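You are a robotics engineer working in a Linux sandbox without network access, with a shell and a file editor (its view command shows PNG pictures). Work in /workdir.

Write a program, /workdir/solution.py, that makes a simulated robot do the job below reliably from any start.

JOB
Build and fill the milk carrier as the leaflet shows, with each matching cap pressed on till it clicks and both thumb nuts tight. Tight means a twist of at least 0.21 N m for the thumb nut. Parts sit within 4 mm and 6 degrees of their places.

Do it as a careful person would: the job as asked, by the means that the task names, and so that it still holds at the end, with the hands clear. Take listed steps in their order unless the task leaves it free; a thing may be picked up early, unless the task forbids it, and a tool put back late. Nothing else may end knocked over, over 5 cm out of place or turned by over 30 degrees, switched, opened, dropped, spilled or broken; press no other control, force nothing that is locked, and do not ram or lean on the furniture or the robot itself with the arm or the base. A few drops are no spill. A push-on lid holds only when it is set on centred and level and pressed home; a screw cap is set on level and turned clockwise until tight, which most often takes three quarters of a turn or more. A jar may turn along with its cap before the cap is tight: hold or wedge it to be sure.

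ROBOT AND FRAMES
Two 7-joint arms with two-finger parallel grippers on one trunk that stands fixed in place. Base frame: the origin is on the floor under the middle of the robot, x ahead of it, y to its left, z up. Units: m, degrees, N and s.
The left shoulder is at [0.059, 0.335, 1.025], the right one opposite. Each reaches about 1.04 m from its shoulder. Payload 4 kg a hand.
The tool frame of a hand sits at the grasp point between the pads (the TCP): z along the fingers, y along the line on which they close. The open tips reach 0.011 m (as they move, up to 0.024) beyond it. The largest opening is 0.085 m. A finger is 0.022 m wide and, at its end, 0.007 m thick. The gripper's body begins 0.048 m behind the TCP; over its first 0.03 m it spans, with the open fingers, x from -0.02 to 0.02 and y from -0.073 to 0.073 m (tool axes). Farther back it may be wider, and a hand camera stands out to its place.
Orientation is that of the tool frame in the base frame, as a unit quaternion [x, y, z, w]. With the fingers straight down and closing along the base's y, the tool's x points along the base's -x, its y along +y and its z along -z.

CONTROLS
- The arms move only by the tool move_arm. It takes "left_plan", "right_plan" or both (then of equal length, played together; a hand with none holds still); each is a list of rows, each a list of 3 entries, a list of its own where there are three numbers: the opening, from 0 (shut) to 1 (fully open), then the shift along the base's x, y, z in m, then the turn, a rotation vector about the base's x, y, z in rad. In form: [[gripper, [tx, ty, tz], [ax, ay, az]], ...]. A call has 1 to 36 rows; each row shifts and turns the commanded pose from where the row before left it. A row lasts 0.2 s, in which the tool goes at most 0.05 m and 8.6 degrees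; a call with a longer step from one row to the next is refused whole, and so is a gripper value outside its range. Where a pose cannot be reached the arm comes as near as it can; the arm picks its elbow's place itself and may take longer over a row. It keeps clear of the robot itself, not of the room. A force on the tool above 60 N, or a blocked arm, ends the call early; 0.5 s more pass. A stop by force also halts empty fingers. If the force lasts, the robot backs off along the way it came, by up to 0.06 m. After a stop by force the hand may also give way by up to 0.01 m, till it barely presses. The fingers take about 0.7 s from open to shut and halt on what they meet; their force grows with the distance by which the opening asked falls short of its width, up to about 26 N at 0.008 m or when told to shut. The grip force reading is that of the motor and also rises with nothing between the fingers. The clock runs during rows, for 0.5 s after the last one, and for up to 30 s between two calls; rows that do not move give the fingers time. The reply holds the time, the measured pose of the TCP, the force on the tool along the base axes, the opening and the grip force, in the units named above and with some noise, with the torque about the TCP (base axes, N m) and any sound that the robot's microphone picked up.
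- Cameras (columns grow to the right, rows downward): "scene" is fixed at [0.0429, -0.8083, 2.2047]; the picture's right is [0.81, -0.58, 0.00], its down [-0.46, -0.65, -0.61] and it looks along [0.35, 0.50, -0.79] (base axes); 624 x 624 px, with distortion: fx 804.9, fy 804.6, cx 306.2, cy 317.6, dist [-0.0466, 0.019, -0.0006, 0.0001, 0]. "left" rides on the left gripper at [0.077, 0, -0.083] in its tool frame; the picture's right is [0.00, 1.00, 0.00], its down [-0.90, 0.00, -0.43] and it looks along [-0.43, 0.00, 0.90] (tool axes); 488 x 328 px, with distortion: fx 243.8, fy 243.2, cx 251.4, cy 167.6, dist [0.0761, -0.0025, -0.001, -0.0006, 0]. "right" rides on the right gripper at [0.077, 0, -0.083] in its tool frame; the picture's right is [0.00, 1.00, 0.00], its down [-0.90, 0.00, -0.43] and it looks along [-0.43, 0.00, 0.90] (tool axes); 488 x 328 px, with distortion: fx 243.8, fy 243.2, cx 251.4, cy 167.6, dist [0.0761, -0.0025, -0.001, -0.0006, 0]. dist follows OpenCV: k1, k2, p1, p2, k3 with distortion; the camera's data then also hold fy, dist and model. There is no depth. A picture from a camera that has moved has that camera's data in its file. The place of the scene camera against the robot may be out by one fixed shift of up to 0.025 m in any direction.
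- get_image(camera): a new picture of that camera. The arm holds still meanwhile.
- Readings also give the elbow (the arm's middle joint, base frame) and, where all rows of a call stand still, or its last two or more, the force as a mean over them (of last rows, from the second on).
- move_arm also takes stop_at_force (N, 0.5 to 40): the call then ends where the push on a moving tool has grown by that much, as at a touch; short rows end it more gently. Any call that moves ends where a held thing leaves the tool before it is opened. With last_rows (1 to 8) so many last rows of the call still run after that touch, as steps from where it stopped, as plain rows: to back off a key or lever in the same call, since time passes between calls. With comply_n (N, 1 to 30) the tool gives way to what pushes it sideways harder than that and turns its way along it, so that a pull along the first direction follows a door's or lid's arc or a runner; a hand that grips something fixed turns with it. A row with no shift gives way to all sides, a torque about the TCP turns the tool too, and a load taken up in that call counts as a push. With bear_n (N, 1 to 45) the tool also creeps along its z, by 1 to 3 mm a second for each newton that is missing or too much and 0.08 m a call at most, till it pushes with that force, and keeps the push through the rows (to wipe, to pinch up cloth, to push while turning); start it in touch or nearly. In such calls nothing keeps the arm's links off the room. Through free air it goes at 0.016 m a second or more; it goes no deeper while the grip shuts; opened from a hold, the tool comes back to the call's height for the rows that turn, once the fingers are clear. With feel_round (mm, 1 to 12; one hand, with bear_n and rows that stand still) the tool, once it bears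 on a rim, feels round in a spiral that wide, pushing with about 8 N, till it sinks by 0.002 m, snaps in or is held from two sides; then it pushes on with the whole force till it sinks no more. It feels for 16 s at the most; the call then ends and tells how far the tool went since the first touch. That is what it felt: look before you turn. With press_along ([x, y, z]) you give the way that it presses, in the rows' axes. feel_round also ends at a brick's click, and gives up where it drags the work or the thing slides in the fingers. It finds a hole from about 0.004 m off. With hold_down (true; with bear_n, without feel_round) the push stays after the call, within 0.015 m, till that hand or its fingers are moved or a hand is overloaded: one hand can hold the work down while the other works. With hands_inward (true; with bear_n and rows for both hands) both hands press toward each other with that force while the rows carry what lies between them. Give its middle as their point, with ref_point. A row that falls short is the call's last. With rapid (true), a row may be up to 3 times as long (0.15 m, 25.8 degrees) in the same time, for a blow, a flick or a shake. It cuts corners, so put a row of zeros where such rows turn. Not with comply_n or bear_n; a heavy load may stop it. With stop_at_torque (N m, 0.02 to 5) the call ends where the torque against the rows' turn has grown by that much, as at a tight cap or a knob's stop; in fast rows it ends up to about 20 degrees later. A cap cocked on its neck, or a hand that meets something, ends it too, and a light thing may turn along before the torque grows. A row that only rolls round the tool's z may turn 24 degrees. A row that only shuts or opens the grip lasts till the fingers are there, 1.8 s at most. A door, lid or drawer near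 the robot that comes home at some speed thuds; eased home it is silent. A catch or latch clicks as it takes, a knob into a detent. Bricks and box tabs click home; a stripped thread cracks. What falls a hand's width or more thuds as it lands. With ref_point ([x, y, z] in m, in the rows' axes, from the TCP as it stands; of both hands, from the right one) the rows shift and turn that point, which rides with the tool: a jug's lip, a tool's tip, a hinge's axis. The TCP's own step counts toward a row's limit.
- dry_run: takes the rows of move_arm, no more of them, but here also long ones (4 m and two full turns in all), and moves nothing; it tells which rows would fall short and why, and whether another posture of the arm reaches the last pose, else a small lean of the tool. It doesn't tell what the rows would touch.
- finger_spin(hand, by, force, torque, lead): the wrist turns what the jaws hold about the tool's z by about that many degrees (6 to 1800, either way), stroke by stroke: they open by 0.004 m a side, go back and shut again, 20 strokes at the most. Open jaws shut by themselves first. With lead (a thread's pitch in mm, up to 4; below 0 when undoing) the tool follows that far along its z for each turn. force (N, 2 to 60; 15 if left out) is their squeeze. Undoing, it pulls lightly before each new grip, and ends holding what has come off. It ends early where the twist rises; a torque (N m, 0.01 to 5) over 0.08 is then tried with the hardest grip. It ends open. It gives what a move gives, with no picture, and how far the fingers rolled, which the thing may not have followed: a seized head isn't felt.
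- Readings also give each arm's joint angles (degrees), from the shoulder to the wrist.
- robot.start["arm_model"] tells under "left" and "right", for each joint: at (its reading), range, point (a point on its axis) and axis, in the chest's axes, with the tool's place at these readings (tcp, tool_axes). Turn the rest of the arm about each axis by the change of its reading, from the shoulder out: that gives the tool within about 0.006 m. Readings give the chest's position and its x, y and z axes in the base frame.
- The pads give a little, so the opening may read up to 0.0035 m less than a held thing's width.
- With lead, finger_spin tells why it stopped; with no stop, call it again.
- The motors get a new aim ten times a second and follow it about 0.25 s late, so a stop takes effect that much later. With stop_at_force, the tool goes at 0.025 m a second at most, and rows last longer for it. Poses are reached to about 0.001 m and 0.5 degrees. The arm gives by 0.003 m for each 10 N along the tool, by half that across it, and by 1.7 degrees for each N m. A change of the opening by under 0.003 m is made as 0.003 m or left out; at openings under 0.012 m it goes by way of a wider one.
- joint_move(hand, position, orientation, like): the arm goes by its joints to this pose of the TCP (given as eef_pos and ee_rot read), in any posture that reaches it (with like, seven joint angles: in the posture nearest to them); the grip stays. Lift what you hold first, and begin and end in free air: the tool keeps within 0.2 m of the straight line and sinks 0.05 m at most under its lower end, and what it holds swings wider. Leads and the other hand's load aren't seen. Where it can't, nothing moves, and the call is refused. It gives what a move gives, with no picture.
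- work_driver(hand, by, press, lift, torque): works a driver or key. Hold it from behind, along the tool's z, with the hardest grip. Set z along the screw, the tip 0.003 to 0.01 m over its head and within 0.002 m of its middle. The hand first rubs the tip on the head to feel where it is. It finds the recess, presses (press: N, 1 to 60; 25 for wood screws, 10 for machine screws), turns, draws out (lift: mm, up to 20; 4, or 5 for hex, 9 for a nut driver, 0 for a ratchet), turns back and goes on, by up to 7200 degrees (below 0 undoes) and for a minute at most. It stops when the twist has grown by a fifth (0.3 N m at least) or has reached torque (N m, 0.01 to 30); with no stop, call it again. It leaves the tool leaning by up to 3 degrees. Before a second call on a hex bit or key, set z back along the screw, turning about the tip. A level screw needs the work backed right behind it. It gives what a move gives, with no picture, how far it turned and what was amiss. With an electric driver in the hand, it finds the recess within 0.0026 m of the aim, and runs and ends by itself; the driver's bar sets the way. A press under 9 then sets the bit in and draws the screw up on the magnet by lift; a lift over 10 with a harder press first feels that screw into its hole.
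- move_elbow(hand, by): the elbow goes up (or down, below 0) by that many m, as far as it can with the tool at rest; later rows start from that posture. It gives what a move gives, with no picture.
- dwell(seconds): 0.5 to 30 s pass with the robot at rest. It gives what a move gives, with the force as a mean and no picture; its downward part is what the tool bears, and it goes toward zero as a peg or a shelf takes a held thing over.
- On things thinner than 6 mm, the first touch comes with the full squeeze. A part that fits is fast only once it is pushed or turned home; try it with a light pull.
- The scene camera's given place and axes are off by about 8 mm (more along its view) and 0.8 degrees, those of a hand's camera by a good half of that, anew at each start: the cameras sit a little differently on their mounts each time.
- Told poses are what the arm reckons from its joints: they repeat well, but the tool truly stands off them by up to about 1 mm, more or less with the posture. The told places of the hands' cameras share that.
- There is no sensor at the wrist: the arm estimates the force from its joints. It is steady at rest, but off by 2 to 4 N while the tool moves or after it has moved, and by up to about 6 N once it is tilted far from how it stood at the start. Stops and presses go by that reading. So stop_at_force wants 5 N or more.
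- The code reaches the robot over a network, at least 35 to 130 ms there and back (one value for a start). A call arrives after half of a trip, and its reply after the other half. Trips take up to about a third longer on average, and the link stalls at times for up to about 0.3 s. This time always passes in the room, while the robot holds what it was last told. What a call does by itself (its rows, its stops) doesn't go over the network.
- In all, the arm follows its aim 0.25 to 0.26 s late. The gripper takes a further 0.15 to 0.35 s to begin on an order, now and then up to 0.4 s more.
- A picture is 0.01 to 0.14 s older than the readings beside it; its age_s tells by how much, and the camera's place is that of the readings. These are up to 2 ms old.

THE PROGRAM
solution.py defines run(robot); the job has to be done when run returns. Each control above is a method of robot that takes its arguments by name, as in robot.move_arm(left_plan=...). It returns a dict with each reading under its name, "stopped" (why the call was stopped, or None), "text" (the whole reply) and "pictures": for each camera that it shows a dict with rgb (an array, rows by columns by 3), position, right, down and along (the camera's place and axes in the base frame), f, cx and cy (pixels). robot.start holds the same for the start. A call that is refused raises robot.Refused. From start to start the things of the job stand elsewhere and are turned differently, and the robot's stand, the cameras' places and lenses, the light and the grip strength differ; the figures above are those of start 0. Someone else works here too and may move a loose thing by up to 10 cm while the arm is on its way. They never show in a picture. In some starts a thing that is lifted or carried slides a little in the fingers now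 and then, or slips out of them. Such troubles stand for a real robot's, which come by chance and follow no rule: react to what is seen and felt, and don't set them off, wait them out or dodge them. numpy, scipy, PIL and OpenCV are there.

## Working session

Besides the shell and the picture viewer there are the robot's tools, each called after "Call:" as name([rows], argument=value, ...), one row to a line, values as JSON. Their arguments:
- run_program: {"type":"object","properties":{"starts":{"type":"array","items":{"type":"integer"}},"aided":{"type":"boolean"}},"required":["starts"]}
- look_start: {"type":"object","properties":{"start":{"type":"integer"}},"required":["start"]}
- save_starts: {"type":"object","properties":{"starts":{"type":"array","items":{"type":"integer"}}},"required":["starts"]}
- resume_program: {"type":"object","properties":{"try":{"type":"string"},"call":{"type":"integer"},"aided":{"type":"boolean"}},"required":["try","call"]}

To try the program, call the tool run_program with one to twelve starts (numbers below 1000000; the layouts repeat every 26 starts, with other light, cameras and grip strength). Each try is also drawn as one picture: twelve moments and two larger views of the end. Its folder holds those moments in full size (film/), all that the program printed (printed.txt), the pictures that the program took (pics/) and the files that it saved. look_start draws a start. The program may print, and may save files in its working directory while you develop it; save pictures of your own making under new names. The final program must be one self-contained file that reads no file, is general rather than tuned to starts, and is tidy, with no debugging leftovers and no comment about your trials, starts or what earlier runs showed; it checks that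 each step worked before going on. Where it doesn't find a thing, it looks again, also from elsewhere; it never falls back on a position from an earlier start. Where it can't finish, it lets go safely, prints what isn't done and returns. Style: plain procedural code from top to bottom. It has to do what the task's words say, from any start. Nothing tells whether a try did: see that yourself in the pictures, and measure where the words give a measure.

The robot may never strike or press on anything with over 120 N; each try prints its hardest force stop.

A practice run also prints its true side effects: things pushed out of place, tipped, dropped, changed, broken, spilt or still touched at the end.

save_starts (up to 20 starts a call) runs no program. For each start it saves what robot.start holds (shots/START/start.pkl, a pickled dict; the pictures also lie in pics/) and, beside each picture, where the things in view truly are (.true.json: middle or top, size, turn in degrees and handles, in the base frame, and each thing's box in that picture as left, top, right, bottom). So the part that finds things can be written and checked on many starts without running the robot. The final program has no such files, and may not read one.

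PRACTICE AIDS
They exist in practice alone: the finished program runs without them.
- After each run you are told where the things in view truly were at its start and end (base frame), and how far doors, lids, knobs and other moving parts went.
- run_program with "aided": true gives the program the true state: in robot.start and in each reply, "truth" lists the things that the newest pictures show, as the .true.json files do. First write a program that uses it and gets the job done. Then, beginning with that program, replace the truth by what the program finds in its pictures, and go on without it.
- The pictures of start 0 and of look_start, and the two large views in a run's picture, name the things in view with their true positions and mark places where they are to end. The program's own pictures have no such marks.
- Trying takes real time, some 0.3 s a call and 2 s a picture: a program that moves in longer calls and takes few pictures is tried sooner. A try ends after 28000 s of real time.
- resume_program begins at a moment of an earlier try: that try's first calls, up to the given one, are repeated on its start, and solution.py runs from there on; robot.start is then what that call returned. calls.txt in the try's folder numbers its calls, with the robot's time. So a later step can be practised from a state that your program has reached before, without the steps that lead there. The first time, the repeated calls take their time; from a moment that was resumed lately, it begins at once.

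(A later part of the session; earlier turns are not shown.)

```bash
cd /workdir; cat src/d_plan.py; cat src/g_build.py
```

```text
# ---------------------------------------------------------------- planning

# A way to hold a thing: its width between the pads, the room left on each side of it, the height of the finger tips on it,
# the places along it, the hand's leans and its turns against the thing, how far it is lifted straight up,
# the frame on the thing in which all this is measured, and how awkward the hold is.
Hold = namedtuple("Hold", "width spare height places leans turns lift face cost", defaults=((0,), range(-40, 46, 5), (0,), 0.012, np.eye(4), 0.0))
HOLDS = {"end board": [Hold(0.01, 0.004, height, (-0.034, -0.029, -0.024, 0.024, 0.029, 0.034), range(-30, 31, 3), (0, 180), 0.024, cost=cost)
                       for height, cost in ((0.112, 0), (0.124, 0.002), (0.133, 0.009))],
         "long divider": [Hold(0.012, 0.004, 0.037, (-0.045, -0.012, -0.006, 0, 0.006, 0.012, 0.045), range(-30, 31, 3), lift=0.022)],
         "side board": [Hold(0.008, 0.004, 0.04, np.arange(-0.04, 0.041, 0.01), lift=0.022)],
         "short divider": [Hold(0.006, 0.003, 0.03, (-0.03, -0.024, 0.024, 0.03), lift=0.022)],
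         "block": [Hold(0.026, 0.006, 0.074), Hold(0.053, 0.005, 0.078, turns=(90,))],
         "bottle": [Hold(0.033, 0.007, 0.121)],
         "cap": [Hold(0.04, 0.007, 0.002)],
         "nut": [Hold(0.028, 0.007, 0.002)],
         "bar": [Hold(0.017, 0.004, 0.002, np.arange(-0.06, 0.061, 0.02))],
         "floor": [Hold(0.006, 0.01, ROD_TOP - 0.022, turns=(0, 30, -30))]}
# The parts by which a thing that has fallen over can be pinched, and along which of its axes.
PINCHES = {of_kind: [(KINDS[of_kind]["boxes"][0], axis) for axis in "yz"] for of_kind in PLAIN}
PINCHES.update({"end board": [(box(-0.04, 0.04, -0.005, 0.005, 0.079, 0.16), "y"), (box(-0.083, 0.083, -0.005, 0.011, 0, 0.071), "y"),
                              (box(-0.063, 0.063, 0.005, 0.011, 0, 0.071), "z")]
                + [(box(x - 0.0115, x + 0.0115, -0.005, 0.005, -0.026, 0), "x") for x in (-0.04, 0.04)],
                "block": [(box(-0.0265, 0.0265, -0.013, 0.013, 0, 0.098), axis) for axis in "yx"],
                "bottle": [(box(-0.009, 0.009, -0.027, 0.027, 0.02, 0.09), "y")],
                "cap": [(box(-0.009, 0.009, -0.02, 0.02, 0, 0.016), "y"), (box(-0.02, 0.02, -0.009, 0.009, 0, 0.016), "z")],
                "nut": [(box(-0.009, 0.009, -0.014, 0.014, 0.006, 0.016), "y"), (box(-0.014, 0.014, -0.007, 0.007, 0, 0.016), "z")]})
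CRUISE, HOVER, RAKE = TABLE + 0.16, 0.04, 0.07


def obstacles(side):
    """The boxes of the things that a hand doesn't hold, and of the other hand."""
    idle = HANDS[other(side)]
    return np.concatenate([boxes_but(HANDS[side]["holds"]), frame_of(idle["aim"]) @ hand_boxes(idle["opening"])])


def outline_of(side):
    """The boxes of a hand and of what it holds, in its tool frame."""
    hand = HANDS[side]
    if not hand["holds"]:
        return hand_boxes(hand["opening"])
    return np.concatenate([hand_boxes(hand["hold"].width), hand["grip"] @ model_of(hand["holds"])["boxes"]])


def room(poses, outline, fixed, far=0.03):
    poses = np.atleast_2d(poses)
    return np.concatenate([[]] + [gaps(frames_of(poses[first:first + 200])[:, None] @ outline, fixed, far) for first in range(0, len(poses), 200)])


def lowest(poses, outline):
    return lowest_of(frames_of(poses)[:, None] @ outline)


def within_reach(side, pose, margin=0.012):
    """The pose, leaned and shifted sideways as little as it takes to bring it well within reach."""
    steps = np.diag([0.01, 0.01, 0, 0, 2 * DEG, 2 * DEG])
    for _ in range(60):
        trials = pose + np.vstack([np.zeros(6), steps, -steps])
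        best = np.argmax(np.minimum(limits(side, trials) - margin, 0).sum(0))
        if best == 0:
            break
        pose = trials[best]
    return pose


def strain(side, path, outline, fixed):
    """By how much a path leaves the arm's reach or comes nearer to things than its ends make it; and the same if it is to get clear of them before it goes sideways."""
    poses = np.vstack([path[0], between(path, 0.012, 4 * DEG)])
    free, inside = room(poses, outline, fixed, 0.02), reach(side, poses)
    gain = 0.04 * gone(poses * [1, 1, 1, 0.3, 0.3, 0.3]) + np.outer([0, 0.4], gone(poses * (1 - UP)))
    needed = np.minimum(np.minimum(free[0] + gain, free[-1] + gain[:, -1:] - gain), 0.02) - 0.002
    return np.maximum(needed - free, 0) + np.maximum(min(inside[0], inside[-1], 0) - 0.001 - inside, 0)


def route(side, goal):
    """The corners of a way to the goal: up above the loose things, across and down again."""
    def cost_of(via):
        return (strain(side, [start, *via, goal], outline, fixed) * [[5], [1]]).sum()

    start, outline, fixed = HANDS[side]["aim"], outline_of(side), obstacles(side)
    corners = np.array([start, (start + goal) / 2, goal])
    if (np.linalg.norm((goal - start)[:2]) < 0.04 or lowest(corners, outline).min() > CRUISE) and cost_of([]) < 0.001:
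        return [goal]
    best, least = None, np.inf
    for height in CRUISE + np.array([0, 0.045, 0.075, 0.11, 0.15]):
        via = corners
        for _ in range(2):
            via = np.array([within_reach(side, pose + UP * max(0, height - low)) for pose, low in zip(via, lowest(via, outline))])
        cost = cost_of(via)
        if cost < least:
            best, least = via, cost
        if least < 0.001:
            break
    for attempt in range(400):
        if least < 0.001 + 0.00005 * attempt:
            break
        via = best + DICE.normal(size=(3, 6)) * [0.02, 0.02, 0.02, 0.15, 0.06, 0.06] * DICE.choice([0, 0, 0.3, 1, 2.5], (3, 1))
        cost = cost_of(via) + 5 * np.maximum(CRUISE - 0.005 - lowest(via[1], outline)[0], 0)
        if cost < least:
            best, least = via, cost
    if strain(side, [start, *best, goal], outline, fixed)[0].max() > 0.004:
        raise Blocked("no clear way for the " + side + " hand")
    return [*best, goal]


def lowered(poses, outline, fixed, needed):
    """The poses at the least heights at which they have the room needed, and how far that is above their heights over the bare table."""
    poses = poses + UP * (TABLE + needed - lowest(poses, outline))[:, None]
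    blocked, rise = np.flatnonzero(room(poses, outline, fixed, needed.max()) < needed), np.zeros(len(poses))
    rise[blocked] = 0.32
    for step in 0.32 / 2 ** np.arange(1, 7):
        rise[blocked] -= step * (room(poses[blocked] + UP * (rise[blocked, None] - step), outline, fixed, needed.max()) >= needed[blocked])
    return poses + UP * rise[:, None], rise


def hazard(places, rise):
    """How badly a thing would fare if it slipped there: worse from high up, worse on top of others, worst near the table's edge."""
    return 1 + 4 * (rise > 0) + rise / 0.04 + (np.maximum(0.11 - from_edge(places), 0) / 0.022) ** 2


def cheapest(places, costs, first, last):
    """The numbers of the nodes on the cheapest way through a grid with these places and costs per length; None if there is none."""
    number = np.arange(costs.size).reshape(costs.shape)
    pairs = [(number[1:], number[:-1]), (number[:, 1:], number[:, :-1]), (number[1:, 1:], number[:-1, :-1]), (number[1:, :-1], number[:-1, 1:])]
    a, b = (np.concatenate([pair[k].ravel() for pair in pairs]) for k in (0, 1))
    weights = np.linalg.norm(places[a] - places[b], axis=1) * (costs.flat[a] + costs.flat[b])
    before = dijkstra(csr_matrix((weights + 1e-9, (a, b)), (costs.size,) * 2), False, last, True)[1]
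    nodes = [first]
    while nodes[-1] not in (last, -9999):
        nodes.append(before[nodes[-1]])
    return nodes if nodes[-1] == last else None


def low_route(side, goal):
    """Poses that lead a loaded hand to the goal as low as is clear, and where it can over the open table; None if there are none."""
    start, outline, fixed = HANDS[side]["aim"], outline_of(side), obstacles(side)
    across = np.array([*unit(np.cross(UP[:3], (goal - start)[:3])), 0, 0, 0])
    grid = np.vstack([start, between([start, goal], 0.02, 6 * DEG)])[:, None] + np.arange(-12, 13)[:, None] * 0.02 * across
    poses, ends = grid.reshape(-1, 6), np.array([start, goal])
    away = np.linalg.norm((poses[:, None] - ends) * [1, 1, 0, 0.1, 0.1, 0.1], axis=2)
    margin = 0.023 + 0.1 * model_of(HANDS[side]["holds"])["radius"]
    poses, rise = lowered(poses, outline, fixed, np.minimum((room(ends, outline, fixed) - 0.001 + 0.3 * away).min(1), margin))
    costs = hazard((frames_of(poses) @ HANDS[side]["grip"])[:, :3, 3], rise) + np.maximum(0.01 - reach(side, poses), 0) * 1000
    nodes = cheapest(poses[:, :3], np.where(rise < 0.32, costs, np.inf).reshape(grid.shape[:2]), 12, len(poses) - 13)
    if nodes is None:
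        return None
    path = np.vstack([start, poses[nodes], goal])
    path[2:-2, :2] = (path[1:-3, :2] + 2 * path[2:-2, :2] + path[3:-1, :2]) / 4
    way = gone(path * [1, 1, 0, 1, 1, 1])
    path[1:-1, 2] = (path[:, 2] - 5 * np.maximum(np.abs(way[1:-1, None] - way) - 0.015, 0)).max(1)
    path[2:-2] = [pose if reach(side, pose)[0] > 0.002 else within_reach(side, pose, 0.003) for pose in path[2:-2]]
    return path if strain(side, path, outline, fixed)[0].max() < 0.006 else None


def tips_at(where, lean, opening):
    """The tool frame with the finger tips at this frame's origin, pointing down and leaning toward its x."""
    return where @ frame(tilt=(0, -lean)) @ DOWN @ frame(z=-tip_of(opening))


def grips_of(hold, leans=None):
    """Tool frames in the thing's own frame, and how awkward each is."""
    frames, costs = [], []
    for turn, place, lean in itertools.product(hold.turns, hold.places, np.array(hold.leans if leans is None else leans) * DEG):
        tips = hold.height + (0.011 if hold.height < 0.01 else 0.004) * abs(np.sin(lean))
        frames.append(tips_at(hold.face @ frame(place, 0, tips, turn * DEG), lean, hold.width))
        costs.append(0.006 * abs(lean - 5 * DEG) + 0.04 * abs(place) + 0.003 * (turn == 90) + hold.cost)
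    return np.array(frames), np.array(costs) + DICE.normal(size=len(costs)) * 0.001 * min(STATE["misses"], 3)


def odd_holds(of_kind):
    """Holds from all sides and at several depths on the parts by which a thing can be pinched, as far as the pads get enough of it between them."""
    holds, leans, boxes = [], np.arange(-45, 46, 15), KINDS[of_kind]["boxes"]
    heart, pad = boxes[:, :3, 3].mean(0), np.mgrid[-0.0105:0.011:0.0015, 0:1, -0.01425:0:0.0015].reshape(3, -1).T
    for (part, axis), quarter in itertools.product(PINCHES[of_kind], range(4)):
        face = {"x": frame(yaw=90 * DEG), "y": frame(), "z": frame(tilt=(90 * DEG, 0))}[axis] @ frame(tilt=(0, quarter * 90 * DEG))
        long, half, high = np.abs(face[:3, :3].T @ part[:3, :3]).sum(1)
        face[:3, 3] = part[:3, 3] - high * face[:3, 2]
        depths = [depth for depth in (0.024, 0.012, 2 * high - 0.002, 2 * high - 0.0035) if depth <= min(0.024, 2 * high + 0.007)]
        places = np.linspace(-1, 1, 2 * int(np.ceil(long / 0.022)) + 1) * (long - (0.012 if high < 0.005 else 0.006)) if long > 0.016 else [0]
        for depth, place, turn in itertools.product(depths, places, (0, 180)):
            unseen = half > 0.01 and placed(np.linalg.inv(face @ frame(place, yaw=turn * DEG)), heart)[0] < -0.03
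            cost = 0.04 * np.linalg.norm(part[:3, 3] - heart) + 0.00009 / min(depth, 2 * high + 0.002) + 0.004 * unseen
            hold = Hold(2 * half, min(0.004, WIDEST / 2 - half), 2 * high - depth, [place], leans[np.abs(leans) < (20 if depth < 0.011 else 50)], [turn], 0.02, face, cost)
            grips = grips_of(hold)[0]
            clear = gaps(grips[:, None] @ hand_boxes(hold.width + 0.004), boxes) > 0.0012
            bitten = (clear_of(np.concatenate([placed(grip @ frame(z=tip_of(hold.width)), pad) for grip in grips]), boxes) < 0).reshape(len(grips), -1).sum(1)
            good = clear & (bitten * 0.0015 ** 2 > 0.00004)
            holds += [hold._replace(leans=hold.leans[good])] * int(good.any())
    return holds


def turns_of(of_kind):
    """The turns about the upright after which a thing looks the same."""
    step = KINDS[of_kind]["symmetry"] or 15 * DEG
    return np.array([frame(yaw=yaw) for yaw in np.arange(0, 2 * np.pi - 0.01, step)])


def backed(where, distance):
    """Tool frames drawn back along their fingers."""
    return where @ frame(z=-distance)


def rate(side, hold, paths, release, fixed):
    """How well a hand can follow each path of tool frames with the thing, and open and draw back at its frame number `release`."""
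    width, spare = hold[:2]
    shape = paths.shape[:-3]
    paths = paths.reshape(-1, *paths.shape[-3:])
    frames = np.concatenate([paths, paths[:, [release]], backed(paths[:, [release]], 0.02), backed(paths[:, [release]], HOVER)], 1)
    poses = poses_of(side, frames).reshape(len(paths), -1, 6)
    inside = reach(side, poses.reshape(-1, 6)).reshape(len(paths), -1).min(1) - (np.ptp(poses[..., 3], axis=1) > np.pi)
    merit, good = np.full(len(paths), -np.inf), np.flatnonzero(inside > 0)
    if len(good):
        free = np.minimum(room(poses[good, :-3].reshape(-1, 6), hand_boxes(width), fixed, 0.01).reshape(len(good), -1).min(1),
                          room(poses[good, -3:].reshape(-1, 6), hand_boxes(width + 2 * spare), fixed, 0.01).reshape(len(good), -1).min(1))
        roll = np.abs(poses[good, 0, 3] - azimuth(side, poses[good, 0]))
        merit[good] = np.where(free > 0.0015, np.minimum(free, 0.007) + 0.25 * np.minimum(inside[good], 0.02) - 0.0006 * roll, -np.inf)
    return merit.reshape(shape)


def plan(of_kind, where, ways, fixed, leans=None, holds=None):
    """The best hand and grip to take a thing and lead it along one of the ways (lists of its frames); None if there is none."""
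    same, best = turns_of(of_kind), None
    ways = np.concatenate([np.array(way) @ same[:, None] for way in ways])
    for side, hold in itertools.product(STATE["sides"], holds or HOLDS[of_kind]):
        grips, costs = grips_of(hold, leans)
        starts = np.array([where, frame(z=hold.lift) @ where]) @ same[:, None]
        taking = rate(side, hold, starts @ grips[:, None, None], 0, fixed)
        useful = np.flatnonzero(np.isfinite(taking.max(1)))
        if len(useful):
            giving = rate(side, hold, ways @ grips[useful, None, None], -1, fixed)
            merit = taking[useful].max(1) + giving.max(1) - costs[useful]
            i = np.argmax(merit)
            if merit[i] > (best["merit"] if best else -np.inf):
                turn = same[np.argmax(taking[useful[i]])]
                best = {"merit": merit[i], "side": side, "hold": hold, "grip": turn @ grips[useful[i]],
                        "way": ways[np.argmax(giving[i])] @ np.linalg.inv(turn)}
    return best


def grasps(of_kind, where, fixed, holds, sides):
    """The grips by which these hands can take a thing there or leave it there, best first; with no place given, all of them."""
    found = []
    for side, hold in itertools.product(sides, holds):
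        grips, costs = grips_of(hold)
        grips = turns_of(of_kind)[:, None] @ grips
< truncated lines 247-268 >
...      poses, drawn = (poses_of(grasp["side"], backed(frames @ grasp["grip"], distance)) for distance in (0, HOVER))
        inside = np.minimum(reach(grasp["side"], poses), reach(grasp["side"], drawn))
        good &= inside > 0.025
        costs += weight * np.linalg.norm((poses - first) * [1, 1, 1, 0.15, 0.15, 0.15], axis=1) - 60 * np.minimum(inside, 0.06)
    return np.where(good, costs, np.inf)


def meeting_place(giver, taker, start, fixed):
    """A frame for a thing, low over the table and not far from its start, at which both hands can hold it; None if there is none."""
    frames = random_frames(DICE.uniform([0.4, -0.5, TABLE + 0.05], [0.85, 0.5, TABLE + 0.32], (40000, 3)))
    boxes = np.concatenate([swept_by(giver), swept_by(taker)])
    for spread in (0.03, 0.02, 0.02, 0.01, 0):
        costs = meeting_costs(frames, giver, taker, start)
        clear = (where for where in frames[np.argsort(costs)[:min(np.isfinite(costs).sum(), 400)]] if gaps((where @ boxes)[None], fixed)[0] > 0.025)
        best = list(itertools.islice(clear, 6))
        if not best or not spread:
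            return best[0] if best else None
        frames = np.array(best + [moved(where, DICE.normal(size=6) * spread * np.repeat([1, 5], 3)) for where in best * 50])


def plan_passes(giver, start, stages, fixed):
    """Grips, one from each stage, by which a held thing is passed from hand to hand, each with the frame at which the hands meet; None if there are none."""
    if not stages:
        return []
    takers = [taker for taker in stages[0] if taker["side"] != giver["side"]]
    takers = [takers[i] for i in sorted(DICE.permutation(len(takers))[:600])]
    takers = (taker for taker in takers if gaps(swept_by(taker)[None], swept_by(giver), 0.003)[0] > 0.0025)
    for taker in itertools.islice(takers, 0, 12, 4):
        meeting = meeting_place(giver, taker, start, fixed)
        rest = None if meeting is None else plan_passes(taker, meeting, stages[1:], fixed)
        if rest is not None:
            return [dict(taker, meeting=meeting), *rest]
    return None


def plan_seating(of_kind, where, seats, floor, fixed):
    """A plan that brings a part to one of the seats. A nut needs an upright hand, to be turned."""
    ways = [floor @ np.array(way) for seat in seats for way in ways_to(of_kind, seat)]
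    return plan(of_kind, where, ways, fixed, (0,) if of_kind == "nut" else None)


def ways_to(of_kind, seat):
    """The ways by which a part goes to its seat, as frames on the carrier's floor."""
    if of_kind == "end board":
        return [[seat @ frame(0, 0.02, 0.055), seat @ frame(z=0.028), seat]]
    if of_kind in ("long divider", "side board"):
        inward = frame(-0.45 * seat[0, 3], 0, 0.1)
        return [[inward @ seat @ frame(yaw=yaw), seat @ frame(z=0.094), seat] for yaw in (-28 * DEG, 28 * DEG)]
    return [[seat @ frame(z={"cap": 0.055, "bar": 0.05, "nut": 0.028}.get(of_kind, 0.094)), seat]]


BOTTLE_SEATS = [(x, y, "red" if x * y > 0 else "green") for x in (-0.0355, 0.0355) for y in (0.0505, -0.0505)]
SEATS = {"end board": [frame(0, -0.091), frame(0, 0.091, yaw=np.pi)],
         "long divider": [frame(yaw=90 * DEG)],
         "side board": [frame(x, yaw=90 * DEG) for x in (0.069, -0.069)],
         "short divider": [frame(0, y) for y in (-0.018, 0.018)],
         "block": [frame(x) for x in (0.0355, -0.0355)],
         "bottle": [frame(x, y) for x, y, _ in BOTTLE_SEATS],
         "cap": [frame(x, y, 0.128) for x, y, _ in BOTTLE_SEATS],
         "bar": [frame(z=0.16, yaw=90 * DEG)],
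         "nut": [frame(0, y, 0.1815) for y in (-ROD, ROD)]}


# ---------------------------------------------------------------- building

TAPS = [(0, 0), (0, 0.8), (0, -0.8), (1.3, 0), (-1.3, 0), (0, 1.6), (0, -1.6), (1.3, 0.8), (-1.3, -0.8), (1.3, -0.8), (-1.3, 0.8),
        (2.6, 0), (-2.6, 0), (0, 2.4), (0, -2.4)]
TIGHT = 0.3


def held_at(side):
    return THINGS[HANDS[side]["holds"]]["at"]


def steer(side, where):
    """Bring the held part to this frame, going by the arm's readings."""
    for _ in range(4):
        now = held_at(side)
        shift, turn = where[:3, 3] - now[:3, 3], apart(now, where)[1]
        if np.linalg.norm(shift * [1, 1, 0.3]) < 0.00045 and turn < 0.45 * DEG:
            return
        aim, step = HANDS[side]["aim"], where @ np.linalg.inv(now) if turn > 0.3 * DEG else frame(*shift)
        share = 1.0 if np.linalg.norm(shift) > 0.002 else 0.6
        if move(side, aim + share * (aim_at(side, step @ frame_of(aim)) - aim), step=0.004, turn=3 * DEG, stop_at_force=8):
            return


def line_up(side, base, where):
    """Hold the part at this frame on the base, going by what the camera sees of both. Returns whether the carrier is where it was."""
    views = [snap(side)]
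    look_at_load(side, views[0])
    if not locate("floor", views):
        search_edges("floor", views, 0.12, 35 * DEG)
        return False
    if base != "floor":
        locate(base, views, (0.002,))
    steer(side, THINGS[base]["at"] @ where)
    return True


def height_over(side, seat):
    return held_at(side)[2, 3] - seat[2, 3]


def lower(side, seat, height, force=8):
    """Lower the held part to this height over its seat. Returns the height that it came to."""
    move(side, HANDS[side]["aim"] - UP * (height_over(side, seat) - height), step=0.004, rest=1, stop_at_force=force)
    check_held(side)
    return height_over(side, seat)


def tap_in(side, seat, goal, slack, highest=np.inf):
    """Lower the held part to a height over its seat, and feel for the way by light taps where it catches."""
    caught, tap = lower(side, seat, goal - 0.001), 0
    while caught > goal + slack:
        if tap == len(TAPS) or tap and caught > highest:
            return False
        move(side, HANDS[side]["aim"] + 0.003 * UP, step=0.003)
        steer(side, seat @ frame(*np.array(TAPS[tap]) / 1000, caught + 0.002))
        height = lower(side, seat, goal - 0.001, 8 if tap else 14)
        caught, tap = (height, 0) if height < caught - 0.0025 else (caught, tap + 1)
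    return True


def push_home(side, seat):
    """Push the held part down into its seat. It may have slid down in the fingers, so it is in once it has passed the last place where it can catch.

    An end board that catches higher up than its tenons are long has to be sounded again.
    """
    if not tap_in(side, seat, 0.0, *{"end board": (0.006, 0.0155), "nut": (0.008,), "bar": (0.012,)}.get(THINGS[HANDS[side]["holds"]]["kind"], (0.024,))):
        return False
    lower(side, seat, -0.012, 10)
    return True


def press_on(side, seat):
    """Set the held cap on its bottle and press it. Returns whether it clicked."""
    clicks = STATE["clicks"]
    lower(side, seat, -0.004)
    if STATE["clicks"] == clicks:
        lower(side, seat, -0.02, 35)
    return STATE["clicks"] > clicks


def spin(side, name, degrees, torque):
    """Turn the nut between the fingers. Returns whether the twist rose to the torque."""
    HANDS[side].update(holds=None, opening=0.042)
    reply = take_reply(STATE["robot"].finger_spin(hand=side, by=degrees, force=15, torque=torque, lead=1.0))
    HANDS[side]["aim"] = read_pose(side)
    height = (np.linalg.inv(THINGS["floor"]["at"]) @ THINGS[name]["at"])[2, 3]
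    THINGS[name]["at"] = frame(z=-min(reply["fingers rolled"] / 360000, height - 0.176)) @ THINGS[name]["at"]
    return "torque asked" in str(reply["stopped"])


def tighten(name):
    """Run a started nut down and make it tight."""
    where = THINGS[name]["at"]
    chosen = plan("nut", where, [[where]], boxes_but(name, "floor"), (0,))
    if not chosen:
        raise Trouble("a thumb nut is out of reach")
    side = chosen["side"]
    HANDS[side]["hold"] = chosen["hold"]
    travel(side, pose_of(side, backed(where @ chosen["grip"], HOVER)), 0.042)
    if not locate("floor", [snap(side)]):
        raise Trouble("the carrier is not where it was")
    move(side, aim_at(side, THINGS[name]["at"] @ chosen["grip"] @ frame(z=-0.002)), step=0.005, rest=1, stop_at_force=8)
    tight = any(spin(side, name, 1080, TIGHT) for _ in range(3))
    let_go(side)
    if not tight:
        raise Trouble("a thumb nut did not come tight")


def sound(side):
    """Touch the carrier's floor with the held end board, to learn how it hangs in the fingers."""
    floor = THINGS["floor"]["at"]
    lower(side, floor, 0.0)
    look_at_load(side, snap(side), floor[2, 3])
    move(side, HANDS[side]["aim"] + 0.014 * UP, step=0.005)


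def insert(side, base, way):
    """Lead the held part along its way on the base and make it fast. Returns whether it got there."""
    of_kind = THINGS[HANDS[side]["holds"]]["kind"]
    travel(side, holding_at(side, THINGS[base]["at"] @ way[0]))
    if not line_up(side, base, way[0]):
        return False
    if of_kind == "end board":
        sound(side)
    for where in way[1:-1]:
        move(side, holding_at(side, THINGS[base]["at"] @ where), step=0.004, turn=4 * DEG, stop_at_force=8)
        check_held(side)
        if not line_up(side, base, where):
            return False
    if of_kind == "short divider":
        if not (tap_in(side, THINGS[base]["at"] @ way[-1], 0.046, 0.008) and line_up(side, base, way[-1] @ frame(z=0.045))):
            return False
    return (press_on if of_kind == "cap" else push_home)(side, THINGS[base]["at"] @ way[-1])


def withdraw(side, base, way):
    """Lift the held part back along its way."""
    for where in THINGS[base]["at"] @ way[-2::-1]:
        if where[2, 3] > held_at(side)[2, 3]:
            move(side, HANDS[side]["aim"] + UP * (where - held_at(side))[2, 3], step=0.004, stop_at_force=25)
            move(side, holding_at(side, where), step=0.004, turn=4 * DEG, stop_at_force=8)
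    check_held(side)


def is_at(name, where):
    """Whether a thing is at this frame, as nearly as the leaflet asks."""
    step = np.linalg.inv(where) @ THINGS[name]["at"]
    symmetry = model_of(name)["symmetry"]
    turn = max(np.arccos(min(step[2, 2], 1)), abs(wrapped(yaw_of(step), symmetry)) if symmetry else 0)
    return max(np.linalg.norm(step[:2, 3]), abs(step[2, 3])) < 0.004 and turn < 5.5 * DEG


def bring(name, side, base, way):
    """Put the held part in its place, let it go and look at it. Returns whether it went in; if not, it is put back."""
    of_kind = THINGS[name]["kind"]
    for _ in range(4 if of_kind == "end board" else 2):
        if insert(side, base, way):
            THINGS[name].update(on="floor", at=THINGS[base]["at"] @ way[-1])
            if of_kind == "nut":
                spin(side, name, 900, 0.08)
            let_go(side)
            views = [snap(side)]
            locate("floor", views)
            if not (locate(name, views, (0.003,)) and is_at(name, THINGS[base]["at"] @ way[-1])):
                look_for(name, middle_of(name), 0.12)
            return True
        withdraw(side, base, way)
    STATE["misses"] += 1
    put_back(side)
    if not locate("floor", watch(THINGS["floor"]["at"][:3, 3], 0.36)):
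        find_again("floor")
    return False


def seat_part(of_kind, seat, paint=None, base="floor"):
    """Bring a part of this kind, and of this colour, to its seat on the base."""
    for _ in range(12):
        names = [name for name, thing in THINGS.items() if thing["kind"] == of_kind and thing["on"] != "floor" and thing.get("paint") == paint]
        where, went_in = THINGS[base]["at"], False
        options = [(plan_seating(of_kind, THINGS[name]["at"], [seat], where, boxes_but(name)), name) for name in list(filter(is_astray, names)) or names]
        chosen, name = max(options, key=lambda option: option[0]["merit"] if option[0] else -np.inf)
        try:
            if chosen and not would_swing(name):
                went_in = take(name, chosen) and bring(name, chosen["side"], base, np.linalg.inv(where) @ chosen["way"])
            elif THINGS[name]["on"] == "rack" and right_boards(name):
                continue
            elif of_kind != "bar" or is_astray(name) or ways_to_take(name, boxes_but(name)) or not draw_in(name, boxes_but(name)):
                set_aside(name, THINGS["floor"]["at"], seats=[np.linalg.inv(THINGS["floor"]["at"]) @ where @ seat])
        except Dropped as dropped:
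            recover(*dropped.args)
            went_in = of_kind not in ("cap", "nut")
        if went_in:
            THINGS[name]["on"] = "floor" if is_at(name, THINGS[base]["at"] @ seat) else None
        if THINGS[name]["on"] == "floor":
            return
    raise Trouble(f"the {of_kind} could not be seated")


def steps():
    """The leaflet's steps after the floor, in their order."""
    for of_kind in ("end board", "long divider", "side board", "short divider", "block"):
        for seat in SEATS[of_kind]:
            yield of_kind, seat
    for x, y, paint in BOTTLE_SEATS:
        yield "bottle", frame(x, y), paint
    for name in named("bottle"):
        yield "cap", frame(z=0.128), THINGS[name]["paint"], name
    for of_kind in ("bar", "nut"):
        for seat in SEATS[of_kind]:
            yield of_kind, seat


def build():
    """Do the steps that are left. Both nuts are started before either is tightened, so that the bar stays level."""
    for step in itertools.islice(steps(), len(members("floor")) - 1, None):
        seat_part(*step)
    first, second = sorted(named("nut"), key=lambda name: apart(tool("left"), THINGS[name]["at"])[0])
    for name in (first, second, first):
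        tighten(name)


def clear_hands():
    """Put back what a hand still holds, and draw both hands back."""
    for side in sorted(SIDES, key=lambda side: not HANDS[side]["holds"]):
        try:
            if HANDS[side]["holds"]:
                put_back(side)
            park(side)
        except Dropped as dropped:
            recover(*dropped.args)
            park(side)


def give_up(reason):
    """Lower what is still held until it rests, let it go and tell what is left to do."""
    for side, hand in HANDS.items():
        if hand["holds"]:
            ease_off(side)
        if hand["aim"][2] < 1.05:
            move(side, within_reach(side, hand["aim"] + UP * (1.05 - hand["aim"][2])), step=0.005, stop_at_force=8)
    seated = [THINGS[name]["kind"] for name in members("floor")[1:]]
    left = [f"{len(seats) - seated.count(of_kind)} x {of_kind}" for of_kind, seats in SEATS.items() if seated.count(of_kind) < len(seats)]
    print(f"Not finished: {reason}. Not in place: {', '.join(left) or 'nothing'}. The thumb nuts are not known to be tight.")


def run(robot):
    begin(robot)
    reason, done = None, False
    for _ in range(4):
        try:
            if "survey" in STATE:
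                clear_hands()
                complete(STATE["survey"])
            else:
                survey()
            if not done:
                make_room()
                build()
                done = True
            return clear_hands()
        except Exception as trouble:
            reason = trouble
    if not done:
        give_up(reason)
```

```bash
cd /workdir; cat src/c_wvision2.py; grep -n '"table"' src/b_models.py
```

```text
# ---------------------------------------------------------------- finding a thing however it lies

OUTLOOKS = unit(DICE.normal(size=(400, 3)))
FAINT, CLEAR = 0.08, 0.135


def rays_of(view, pixels):
    fx, fy, cx, cy, *lens = view["lens"]
    flat = cv2.undistortPoints(np.reshape(pixels, (-1, 1, 2)).astype(float), np.array([[fx, 0, cx], [0, fy, cy], [0, 0, 1]]), np.array(lens))
    return unit(np.dstack([flat, np.ones((len(flat), 1))]) @ eye_of(view)[:3, :3].T).reshape(*np.shape(pixels)[:-1], 3)


def with_depths(view, boxes):
    """The view with each pixel's distance to the nearest of these boxes or of the fingers."""
    eye, rays = eye_of(view)[:3, 3], rays_of(view, np.indices(view["image"].shape[1::-1]).T[::2, ::2])
    depths = np.full(rays.shape[:2], 9.0)
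    for inverse in np.linalg.inv(np.concatenate([boxes, view["hand"]])):
        start, step = placed(inverse, eye), rays @ inverse[:3, :3].T + 1e-12
        near, far = ((-np.sign(step) - start) / step).max(2), ((np.sign(step) - start) / step).min(2)
        depths = np.where((0 < near) & (near < far), np.minimum(depths, near), depths)
    return dict(view, depths=cv2.erode(depths, np.ones((2, 2))))


def in_sight(view, points):
    """The pixels of points, and whether they lie in the picture with nothing known in front of them."""
    pixels, inside = project(view, points)
    pixels = np.where(inside[..., None], pixels, 0)
    u, v = np.moveaxis((pixels / 2).astype(int), -1, 0)
    return pixels, inside & (np.linalg.norm(points - eye_of(view)[:3, 3], axis=-1) < view["depths"][v, u] + 0.005)


def on_edges(view, points, along):
    """How well points lie on edges of the picture that run along their directions, and whether they are in sight."""
    pixels, seen = in_sight(view, points)
    tangent = unit(project(view, points + 0.001 * along)[0] - pixels)
    return edge_strength(view, pixels, tangent[..., ::-1] * [-1, 1]), seen


def has_colour(view, points, tint):
    pixels, seen = in_sight(view, points)
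    u, v = np.moveaxis((pixels + 0.5).astype(int), -1, 0)
    return seen & ((colour_map(view)[v, u] & abs(tint) > 0) == (tint > 0)), seen


def lines_in(view):
    """The rays to the two ends of each straight edge in a picture, other than those of the fingers."""
    large = cv2.resize(view["image"], None, fx=2, fy=2, interpolation=cv2.INTER_CUBIC)
    found = [cv2.createLineSegmentDetector().detect(np.clip(16 * np.sqrt(np.abs(large[..., k])), 0, 255).astype(np.uint8))[0] for k in (0, 2)]
    ends = np.concatenate([np.zeros((0, 2, 2))] + [lines.reshape(-1, 2, 2) for lines in found if lines is not None]) / 2 - 0.25
    u, v = (ends.mean(1) / 2).astype(int).T
    return rays_of(view, ends[(np.linalg.norm(ends[:, 0] - ends[:, 1], axis=1) > 10) & (view["depths"][v, u] > 0.135)])


def spans(rays, sights):
    """Whether each sight runs between the two rays that go with it."""
    return (sights[..., None, :] * rays).sum(-1).min(-1) > (rays[..., 0, :] * rays[..., 1, :]).sum(-1)


def stray_edges(views, middle, radius, known):
    """The straight edges in space that several views show around a place and that lie on nothing known, best first.

    Any two lines from two views may make an edge; the best edges use up the lines that show them.
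    """
    lines = [lines_in(view) for view in views]
    rays, eyes = np.concatenate(lines), np.repeat([eye_of(view)[:3, 3] for view in views], list(map(len, lines)), axis=0)
    planes, pairs, ends = unit(np.cross(rays[:, 0], rays[:, 1])), [], []
    for i in range(len(rays)):
        reaches = (planes * (eyes - eyes[i])).sum(1)[:, None] / (planes @ rays[i].T + 1e-12)
        edges = eyes[i] + reaches[..., None] * rays[i]
        good = (np.abs(planes @ planes[i]) < 0.985) & (reaches.min(1) > 0.05) & spans(rays, unit(edges.mean(1) - eyes))
        good &= (np.linalg.norm(edges - middle, axis=2).max(1) < radius + 0.1) & (edges[..., 2].min(1) > TABLE - 0.004)
        pairs += [(i, j) for j in np.flatnonzero(good)]
        ends.extend(edges[good])
    pairs, ends = np.reshape(pairs, (-1, 2)).astype(int), np.reshape(ends, (-1, 2, 3))
    steps = ends[:, 1:] - ends[:, :1]
    points = ends[:, :1] + np.linspace(0.05, 0.95, 9)[:, None] * steps
    looks = (on_edges(view, points, unit(steps)) for view in views)
    merit = (sum(((match - 0.3) * seen).mean(1) for match, seen in looks) - 0.8) * np.linalg.norm(steps[:, 0], axis=1) ** 0.5
    order, kept = np.argsort(-merit)[:np.sum(merit > 0)], []
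    while len(order) and len(kept) < 40:
        sights = unit(ends[order[0]] - eyes[:, None])
        in_plane = np.abs(rays @ unit(np.cross(sights[:, 0], sights[:, 1]))[..., None]).max((1, 2)) < 0.005
        used = in_plane & spans(sights, unit(rays.sum(1)))
        if np.median(clear_of(points[order[0]], known)) > 0.003:
            kept.append(ends[order[0]])
        order = order[1:][~used[pairs[order[1:]]].any(1)]
    return kept


def frames_on_edges(model, edges):
    """Frames that put a thing's edge on one of these, and a face next to it through another one, or else level or upright."""
    rows, found = model["edges"], [NOTHING]
    own = np.tile(np.eye(4), (4, len(rows), 1, 1))
    for k, (sign, face) in enumerate(itertools.product((-1, 1), (6, 9))):
        along, normal = sign * rows[:, 3:6], rows[:, face:face + 3]
        own[k, :, :3] = np.stack([along, np.cross(normal, along), normal, rows[:, :3]], -1)
    own = own.reshape(-1, 4, 4)
    beside = [(edge, edge + 0.013 * unit(np.cross(edge[1] - edge[0], [0, 0, s]))) for edge in edges[:8] for s in (-1, 1)]
    for first, second in [*itertools.permutations(edges, 2), *beside, *((edge, edge - [0, 0, 0.013]) for edge in edges[:8])]:
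        along, between_them = unit(first[1] - first[0]), second - first.mean(0)
        normal = np.cross(along, between_them)
        normal = normal[np.argmax(np.linalg.norm(normal, axis=1))]
        if np.linalg.norm(normal) > 0.012 and np.abs(between_them @ unit(normal)).max() < 0.004:
            for normal in (unit(normal), -unit(normal)):
                pair = np.eye(4)
                pair[:3] = np.column_stack([along, np.cross(normal, along), normal, first.mean(0)])
                ends = own[:, :3] @ np.linalg.inv(pair) @ np.vstack([np.vstack([first, second]).T, np.ones(4)])
                fits = ((ends > rows[:, :3].min(0)[:, None] - 0.003) & (ends < rows[:, :3].max(0)[:, None] + 0.003)).all((1, 2))
                found.append(pair @ np.linalg.inv(own[fits]) if normal[2] > -0.3 else NOTHING)
    return np.concatenate(found)


def dyes_of(name):
    return [(colours(THINGS[name]["paint"]) if tint == PAINT else tint, np.array(points)) for tint, points in DYES[THINGS[name]["kind"]]]


def heart_of(name):
    return frame(*dyes_of(name)[0][1].mean(0))


def coloured_points(name, views, middle, radius, step):
    """The points over the table around a place, outside all known things, that have a thing's colour in the views."""
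    points = np.mgrid[-radius:radius:step, -radius:radius:step, 0.006:0.22:step].reshape(3, -1).T + [*middle[:2], TABLE]
    points = points[(placed(np.linalg.inv(THINGS["table"]["at"]), points)[:, :2] * [1, -1]).min(1) > -0.01]
    hits, shown = np.sum([has_colour(view, points, dyes_of(name)[0][0]) for view in views], axis=0)
    points = points[(hits > 1) & (hits > 0.6 * shown)]
    return points[clear_of(points, boxes_but(name)) > 0.001]


def coloured_patches(name, views, middle):
    """Up to three places on the table at which the views show a thing's colour on something unknown, the nearest ones first."""
    points = coloured_points(name, [with_depths(view, boxes_but(name)) for view in views], middle, 0.7, 0.008)
    points, places = points[points[:, 2] < TABLE + 0.05], []
    counts = cKDTree(points).query_ball_point(points, 0.016, return_length=True)
    merit = np.minimum(counts, 12) / (0.3 + np.linalg.norm(points - middle, axis=1))
    for point in points[np.argsort(-merit)]:
        if len(places) < 3 and all(np.linalg.norm(point - place) > 0.09 for place in places):
            places.append(point)
    return places


def frames_on_colour(name, points):
    """Frames, turned at random, that put a thing's coloured skin at some of the points."""
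    if not len(points):
        return NOTHING
    frames = random_frames(DICE.choice(points, 20000))
    frames[:, :3, 3:] -= frames[:, :3, :3] @ DICE.choice(dyes_of(name)[0][1], len(frames))[..., None]
    return frames


def levelled(name, frames, ups):
    """The frames turned about the thing's heart, so that these directions in it point up."""
    axes = np.cross(unit(ups), frames[:, 2, :3])
    turn = frames_at(Rotation.from_rotvec(unit(axes) * np.arcsin(np.linalg.norm(axes, axis=1, keepdims=True))))
    return frames @ heart_of(name) @ turn @ np.linalg.inv(heart_of(name))


def laid_down(name, frames):
    """The frames with the thing turned onto its nearest face and set on the table."""
    ups = frames[:, 2, :3]
    frames = levelled(name, frames, ups * (np.abs(ups) == np.abs(ups).max(1, keepdims=True)))
    frames[:, 2, 3] += TABLE - lowest_of(frames[:, None] @ model_of(name)["boxes"])
    return frames


def marks_of(name, count):
    """So many of a thing's edge points and its coloured points, each set with a table of the outlooks from which the thing doesn't hide them."""
    def exposed(points):
        return np.array([~hidden(eye, points, model["boxes"], 0.005) for eye in 0.3 * OUTLOOKS + heart_of(name)[:3, 3]])

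    model = model_of(name)
    rows = model["edges"][np.linspace(0, len(model["edges"]) - 1, min(count, len(model["edges"]))).astype(int)]
    return rows, exposed(rows[:, :3]), [(tint, points, exposed(points)) for tint, points in dyes_of(name)]


def likeness(name, views, frames, marks):
    """For each frame, by how much the edges and colours that the views show of the thing outweigh those that are missing."""
    rows, exposed, dyes = marks
    axes, merit = frames[:, :3, :3].transpose(0, 2, 1), np.zeros(len(frames))
    points, along, first, second = (rows[:, k:k + 3] @ axes for k in (0, 3, 6, 9))
    points += frames[:, None, :3, 3]
    for view in views:
        eye = eye_of(view)[:3, 3]
        outlook = np.argmax((axes @ (eye - (frames @ heart_of(name))[:, :3, 3])[..., None])[..., 0] @ OUTLOOKS.T, axis=1)
        first_shows, second_shows = (first * (eye - points)).sum(2) > 0, (second * (eye - points)).sum(2) > 0
        shows = np.where((rows[:, 6:9] * rows[:, 9:12]).sum(1) < 0.87, first_shows | second_shows, first_shows ^ second_shows)
        match, seen = on_edges(view, points, along)
        merit += ((match - 0.25) * (shows & seen & exposed[outlook])).mean(1)
        for tint, dyed, bare in dyes:
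            hits, seen = has_colour(view, dyed @ axes + frames[:, None, :3, 3], tint)
            merit += 0.4 * ((hits - 0.8 * seen) * bare[outlook]).mean(1)
    return merit / len(views)


def unrest(name, frames):
    """By how much a thing at each frame would hang in the air, or else be inside another one without having fallen into its place.

    It may have pushed other loose things aside.
    """
    boxes = frames[:, None] @ model_of(name)["boxes"]
    steps = np.linalg.inv(THINGS[name]["at"]) @ frames
    fallen = (np.linalg.norm(steps[:, :2, 3], axis=1) < 0.005) & (steps[:, 2, 2] > 0.99)
    slotted = 0.015 * (np.abs(frames[:, 2, 1]) < 0.65)
    yielding = [each for each in loose_things() if model_of(each) is not model_of(name)]
    inside = np.min([gaps(boxes, boxes_but(name, "rack", "floor", *yielding)), gaps(boxes, boxes_of(["rack", "floor"])) + slotted,
                     np.maximum(gaps(boxes, boxes_of(yielding)), -0.004)], axis=0)
    return np.maximum(gaps(boxes, boxes_but(name)), -inside * ~fallen)


def likeliest(name, views, frames):
    """The likeliest frame for a thing, bred from these by keeping the best ones, flipping them and stirring them."""
    points = model_of(name)["edges"][:, :3]
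    heart, size, few, many = heart_of(name), np.ptp(points, axis=0).max() / 2, marks_of(name, 50), marks_of(name, 250)
    flips = np.array([frame(), frame(tilt=(np.pi, 0)), frame(tilt=(0, np.pi)), frame(yaw=np.pi), frame(tilt=(np.pi / 2, 0))])
    for spread in (0.004, 0.003, 0.002, 0.0015, 0.001, 0.001, 0.0007, 0.0005, 0):
        merit = np.concatenate([likeness(name, views, some, few if len(frames) > 10000 else many) for some in np.array_split(frames, 1 + len(frames) // 1000)])
        best = np.argsort(-merit)[:1500]
        frames, merit = frames[best], merit[best] - 12 * np.maximum(unrest(name, frames[best]) - 0.002 - spread, 0)
        if not spread:
            return frames[np.argmax(merit)], merit.max()
        order = np.argsort(-merit)
        cells = np.round(((frames[order] @ heart)[:, :3] * [size * bool(model_of(name)["symmetry"]), 0, size, 1]).reshape(-1, 12) / 0.004)
        frames = frames[order[np.sort(np.unique(cells, axis=0, return_index=True)[1])][:int(20 + 30000 * spread)]]
        twirl, shift = DICE.normal(size=(2, len(frames) * 24, 3)) * spread
        stirs = frames_at(Rotation.from_rotvec(twirl / size), shift / 2).reshape(-1, 24, 4, 4)
        stirs[:, :len(flips)] = flips
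        frames = (frames[:, None] @ heart @ stirs @ np.linalg.inv(heart)).reshape(-1, 4, 4)


def settle(name, views):
    """Fit a thing to its edges every way. Where it very nearly lies flat on one of its faces, and on the table, it is taken to do so."""
    model = model_of(name)
    size = np.ptp(model["edges"][:, :3], axis=0).max() / 2
    for span in (0.002, 0.001, 0.001):
        align(name, views, span, np.diag([1, 1, 1, 1 / size, 1 / size, 1 / size])[:6 if model["symmetry"] else 5])
    where = THINGS[name]["at"][None]
    ups = where[:, 2, :3] * (np.abs(where[:, 2, :3]) > (0.04 if where[0, 2, 2] > 0.9 else 0.02) + 0.002 / size)
    if np.count_nonzero(ups) == 1 or not model["symmetry"]:
        THINGS[name]["at"] = levelled(name, where, ups)[0]
        height = lowest_of(boxes_of([name])) - TABLE
        if height < 0.003:
            THINGS[name]["at"] = frame(z=-height) @ THINGS[name]["at"]
    if THINGS[name]["kind"] == "bar" and THINGS[name]["at"][2, 2] < 0:
        THINGS[name]["at"] = THINGS[name]["at"] @ frame(z=0.016, tilt=(np.pi, 0))
    align(name, views, 0.001)


def find_leans(views, lost=None):
    """Take from several views how the boards lean in the rack's slots, in case a falling part has knocked them."""
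    slots = {name: (y, z) for name, _, y, z in RACK if THINGS[name]["on"] == "rack" and name != lost}
    views = [with_depths(view, boxes_but(lost, *slots)) for view in views]
    for name, (y, z) in slots.items():
        frames = THINGS["rack"]["at"] @ [frame(dx / 1000, y + dy / 1000, 0.0115 + 0.0002 * abs(lean) * (z > 0.01), tilt=(lean * DEG, 0)) @ frame(z=z - 0.0115)
                                         for dx, dy, lean in itertools.product(range(-3, 4), range(-2, 3), np.arange(-16, 16.1, 0.5))]
        merit = likeness(name, views, np.array([*frames, THINGS[name]["at"]]), marks_of(name, 120))
        best = frames[np.argmax(merit[:-1])]
        if merit.max() > max(merit[-1], 0.02) + 0.03 and apart(THINGS[name]["at"], best)[1] > 2.7 * DEG:
            THINGS[name]["at"] = best


def examine(name, views, middle, radius):
    """Look for a part around a place, however it lies. Returns how well the views show it."""
    known = boxes_but(name)
    views = [with_depths(view, known) for view in views]
    frames = np.array([frame(z=-depth) @ THINGS[name]["at"] for depth in np.arange(0, 0.2, 0.002)])
    if model_of(name)["symmetry"]:
        frames = np.concatenate([frames, frames_on_edges(model_of(name), stray_edges(views, middle, radius, known))])
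    else:
        frames = np.concatenate([frames, [frame(*middle[:2] + shift, TABLE) for shift in np.mgrid[-radius:radius:0.004, -radius:radius:0.004].reshape(2, -1).T]])
    if THINGS[name]["kind"] in ("block", "bottle", "cap", "nut"):
        frames = np.concatenate([frames, frames_on_colour(name, coloured_points(name, views, middle, radius, 0.005))])
    where, merit = likeliest(name, views, np.concatenate([frames, laid_down(name, frames)]))
    if merit > FAINT:
        THINGS[name].update(at=where, on=None)
        settle(name, views)
    return merit
145:    "table": kind([box(-0.9, 0.8, 0, 0.2, 0, 1.0), box(0, 0.8, -1.2, 0, -0.05, -0.001)],
225:    local = placed(np.linalg.inv(THINGS["table"]["at"]), points)
```

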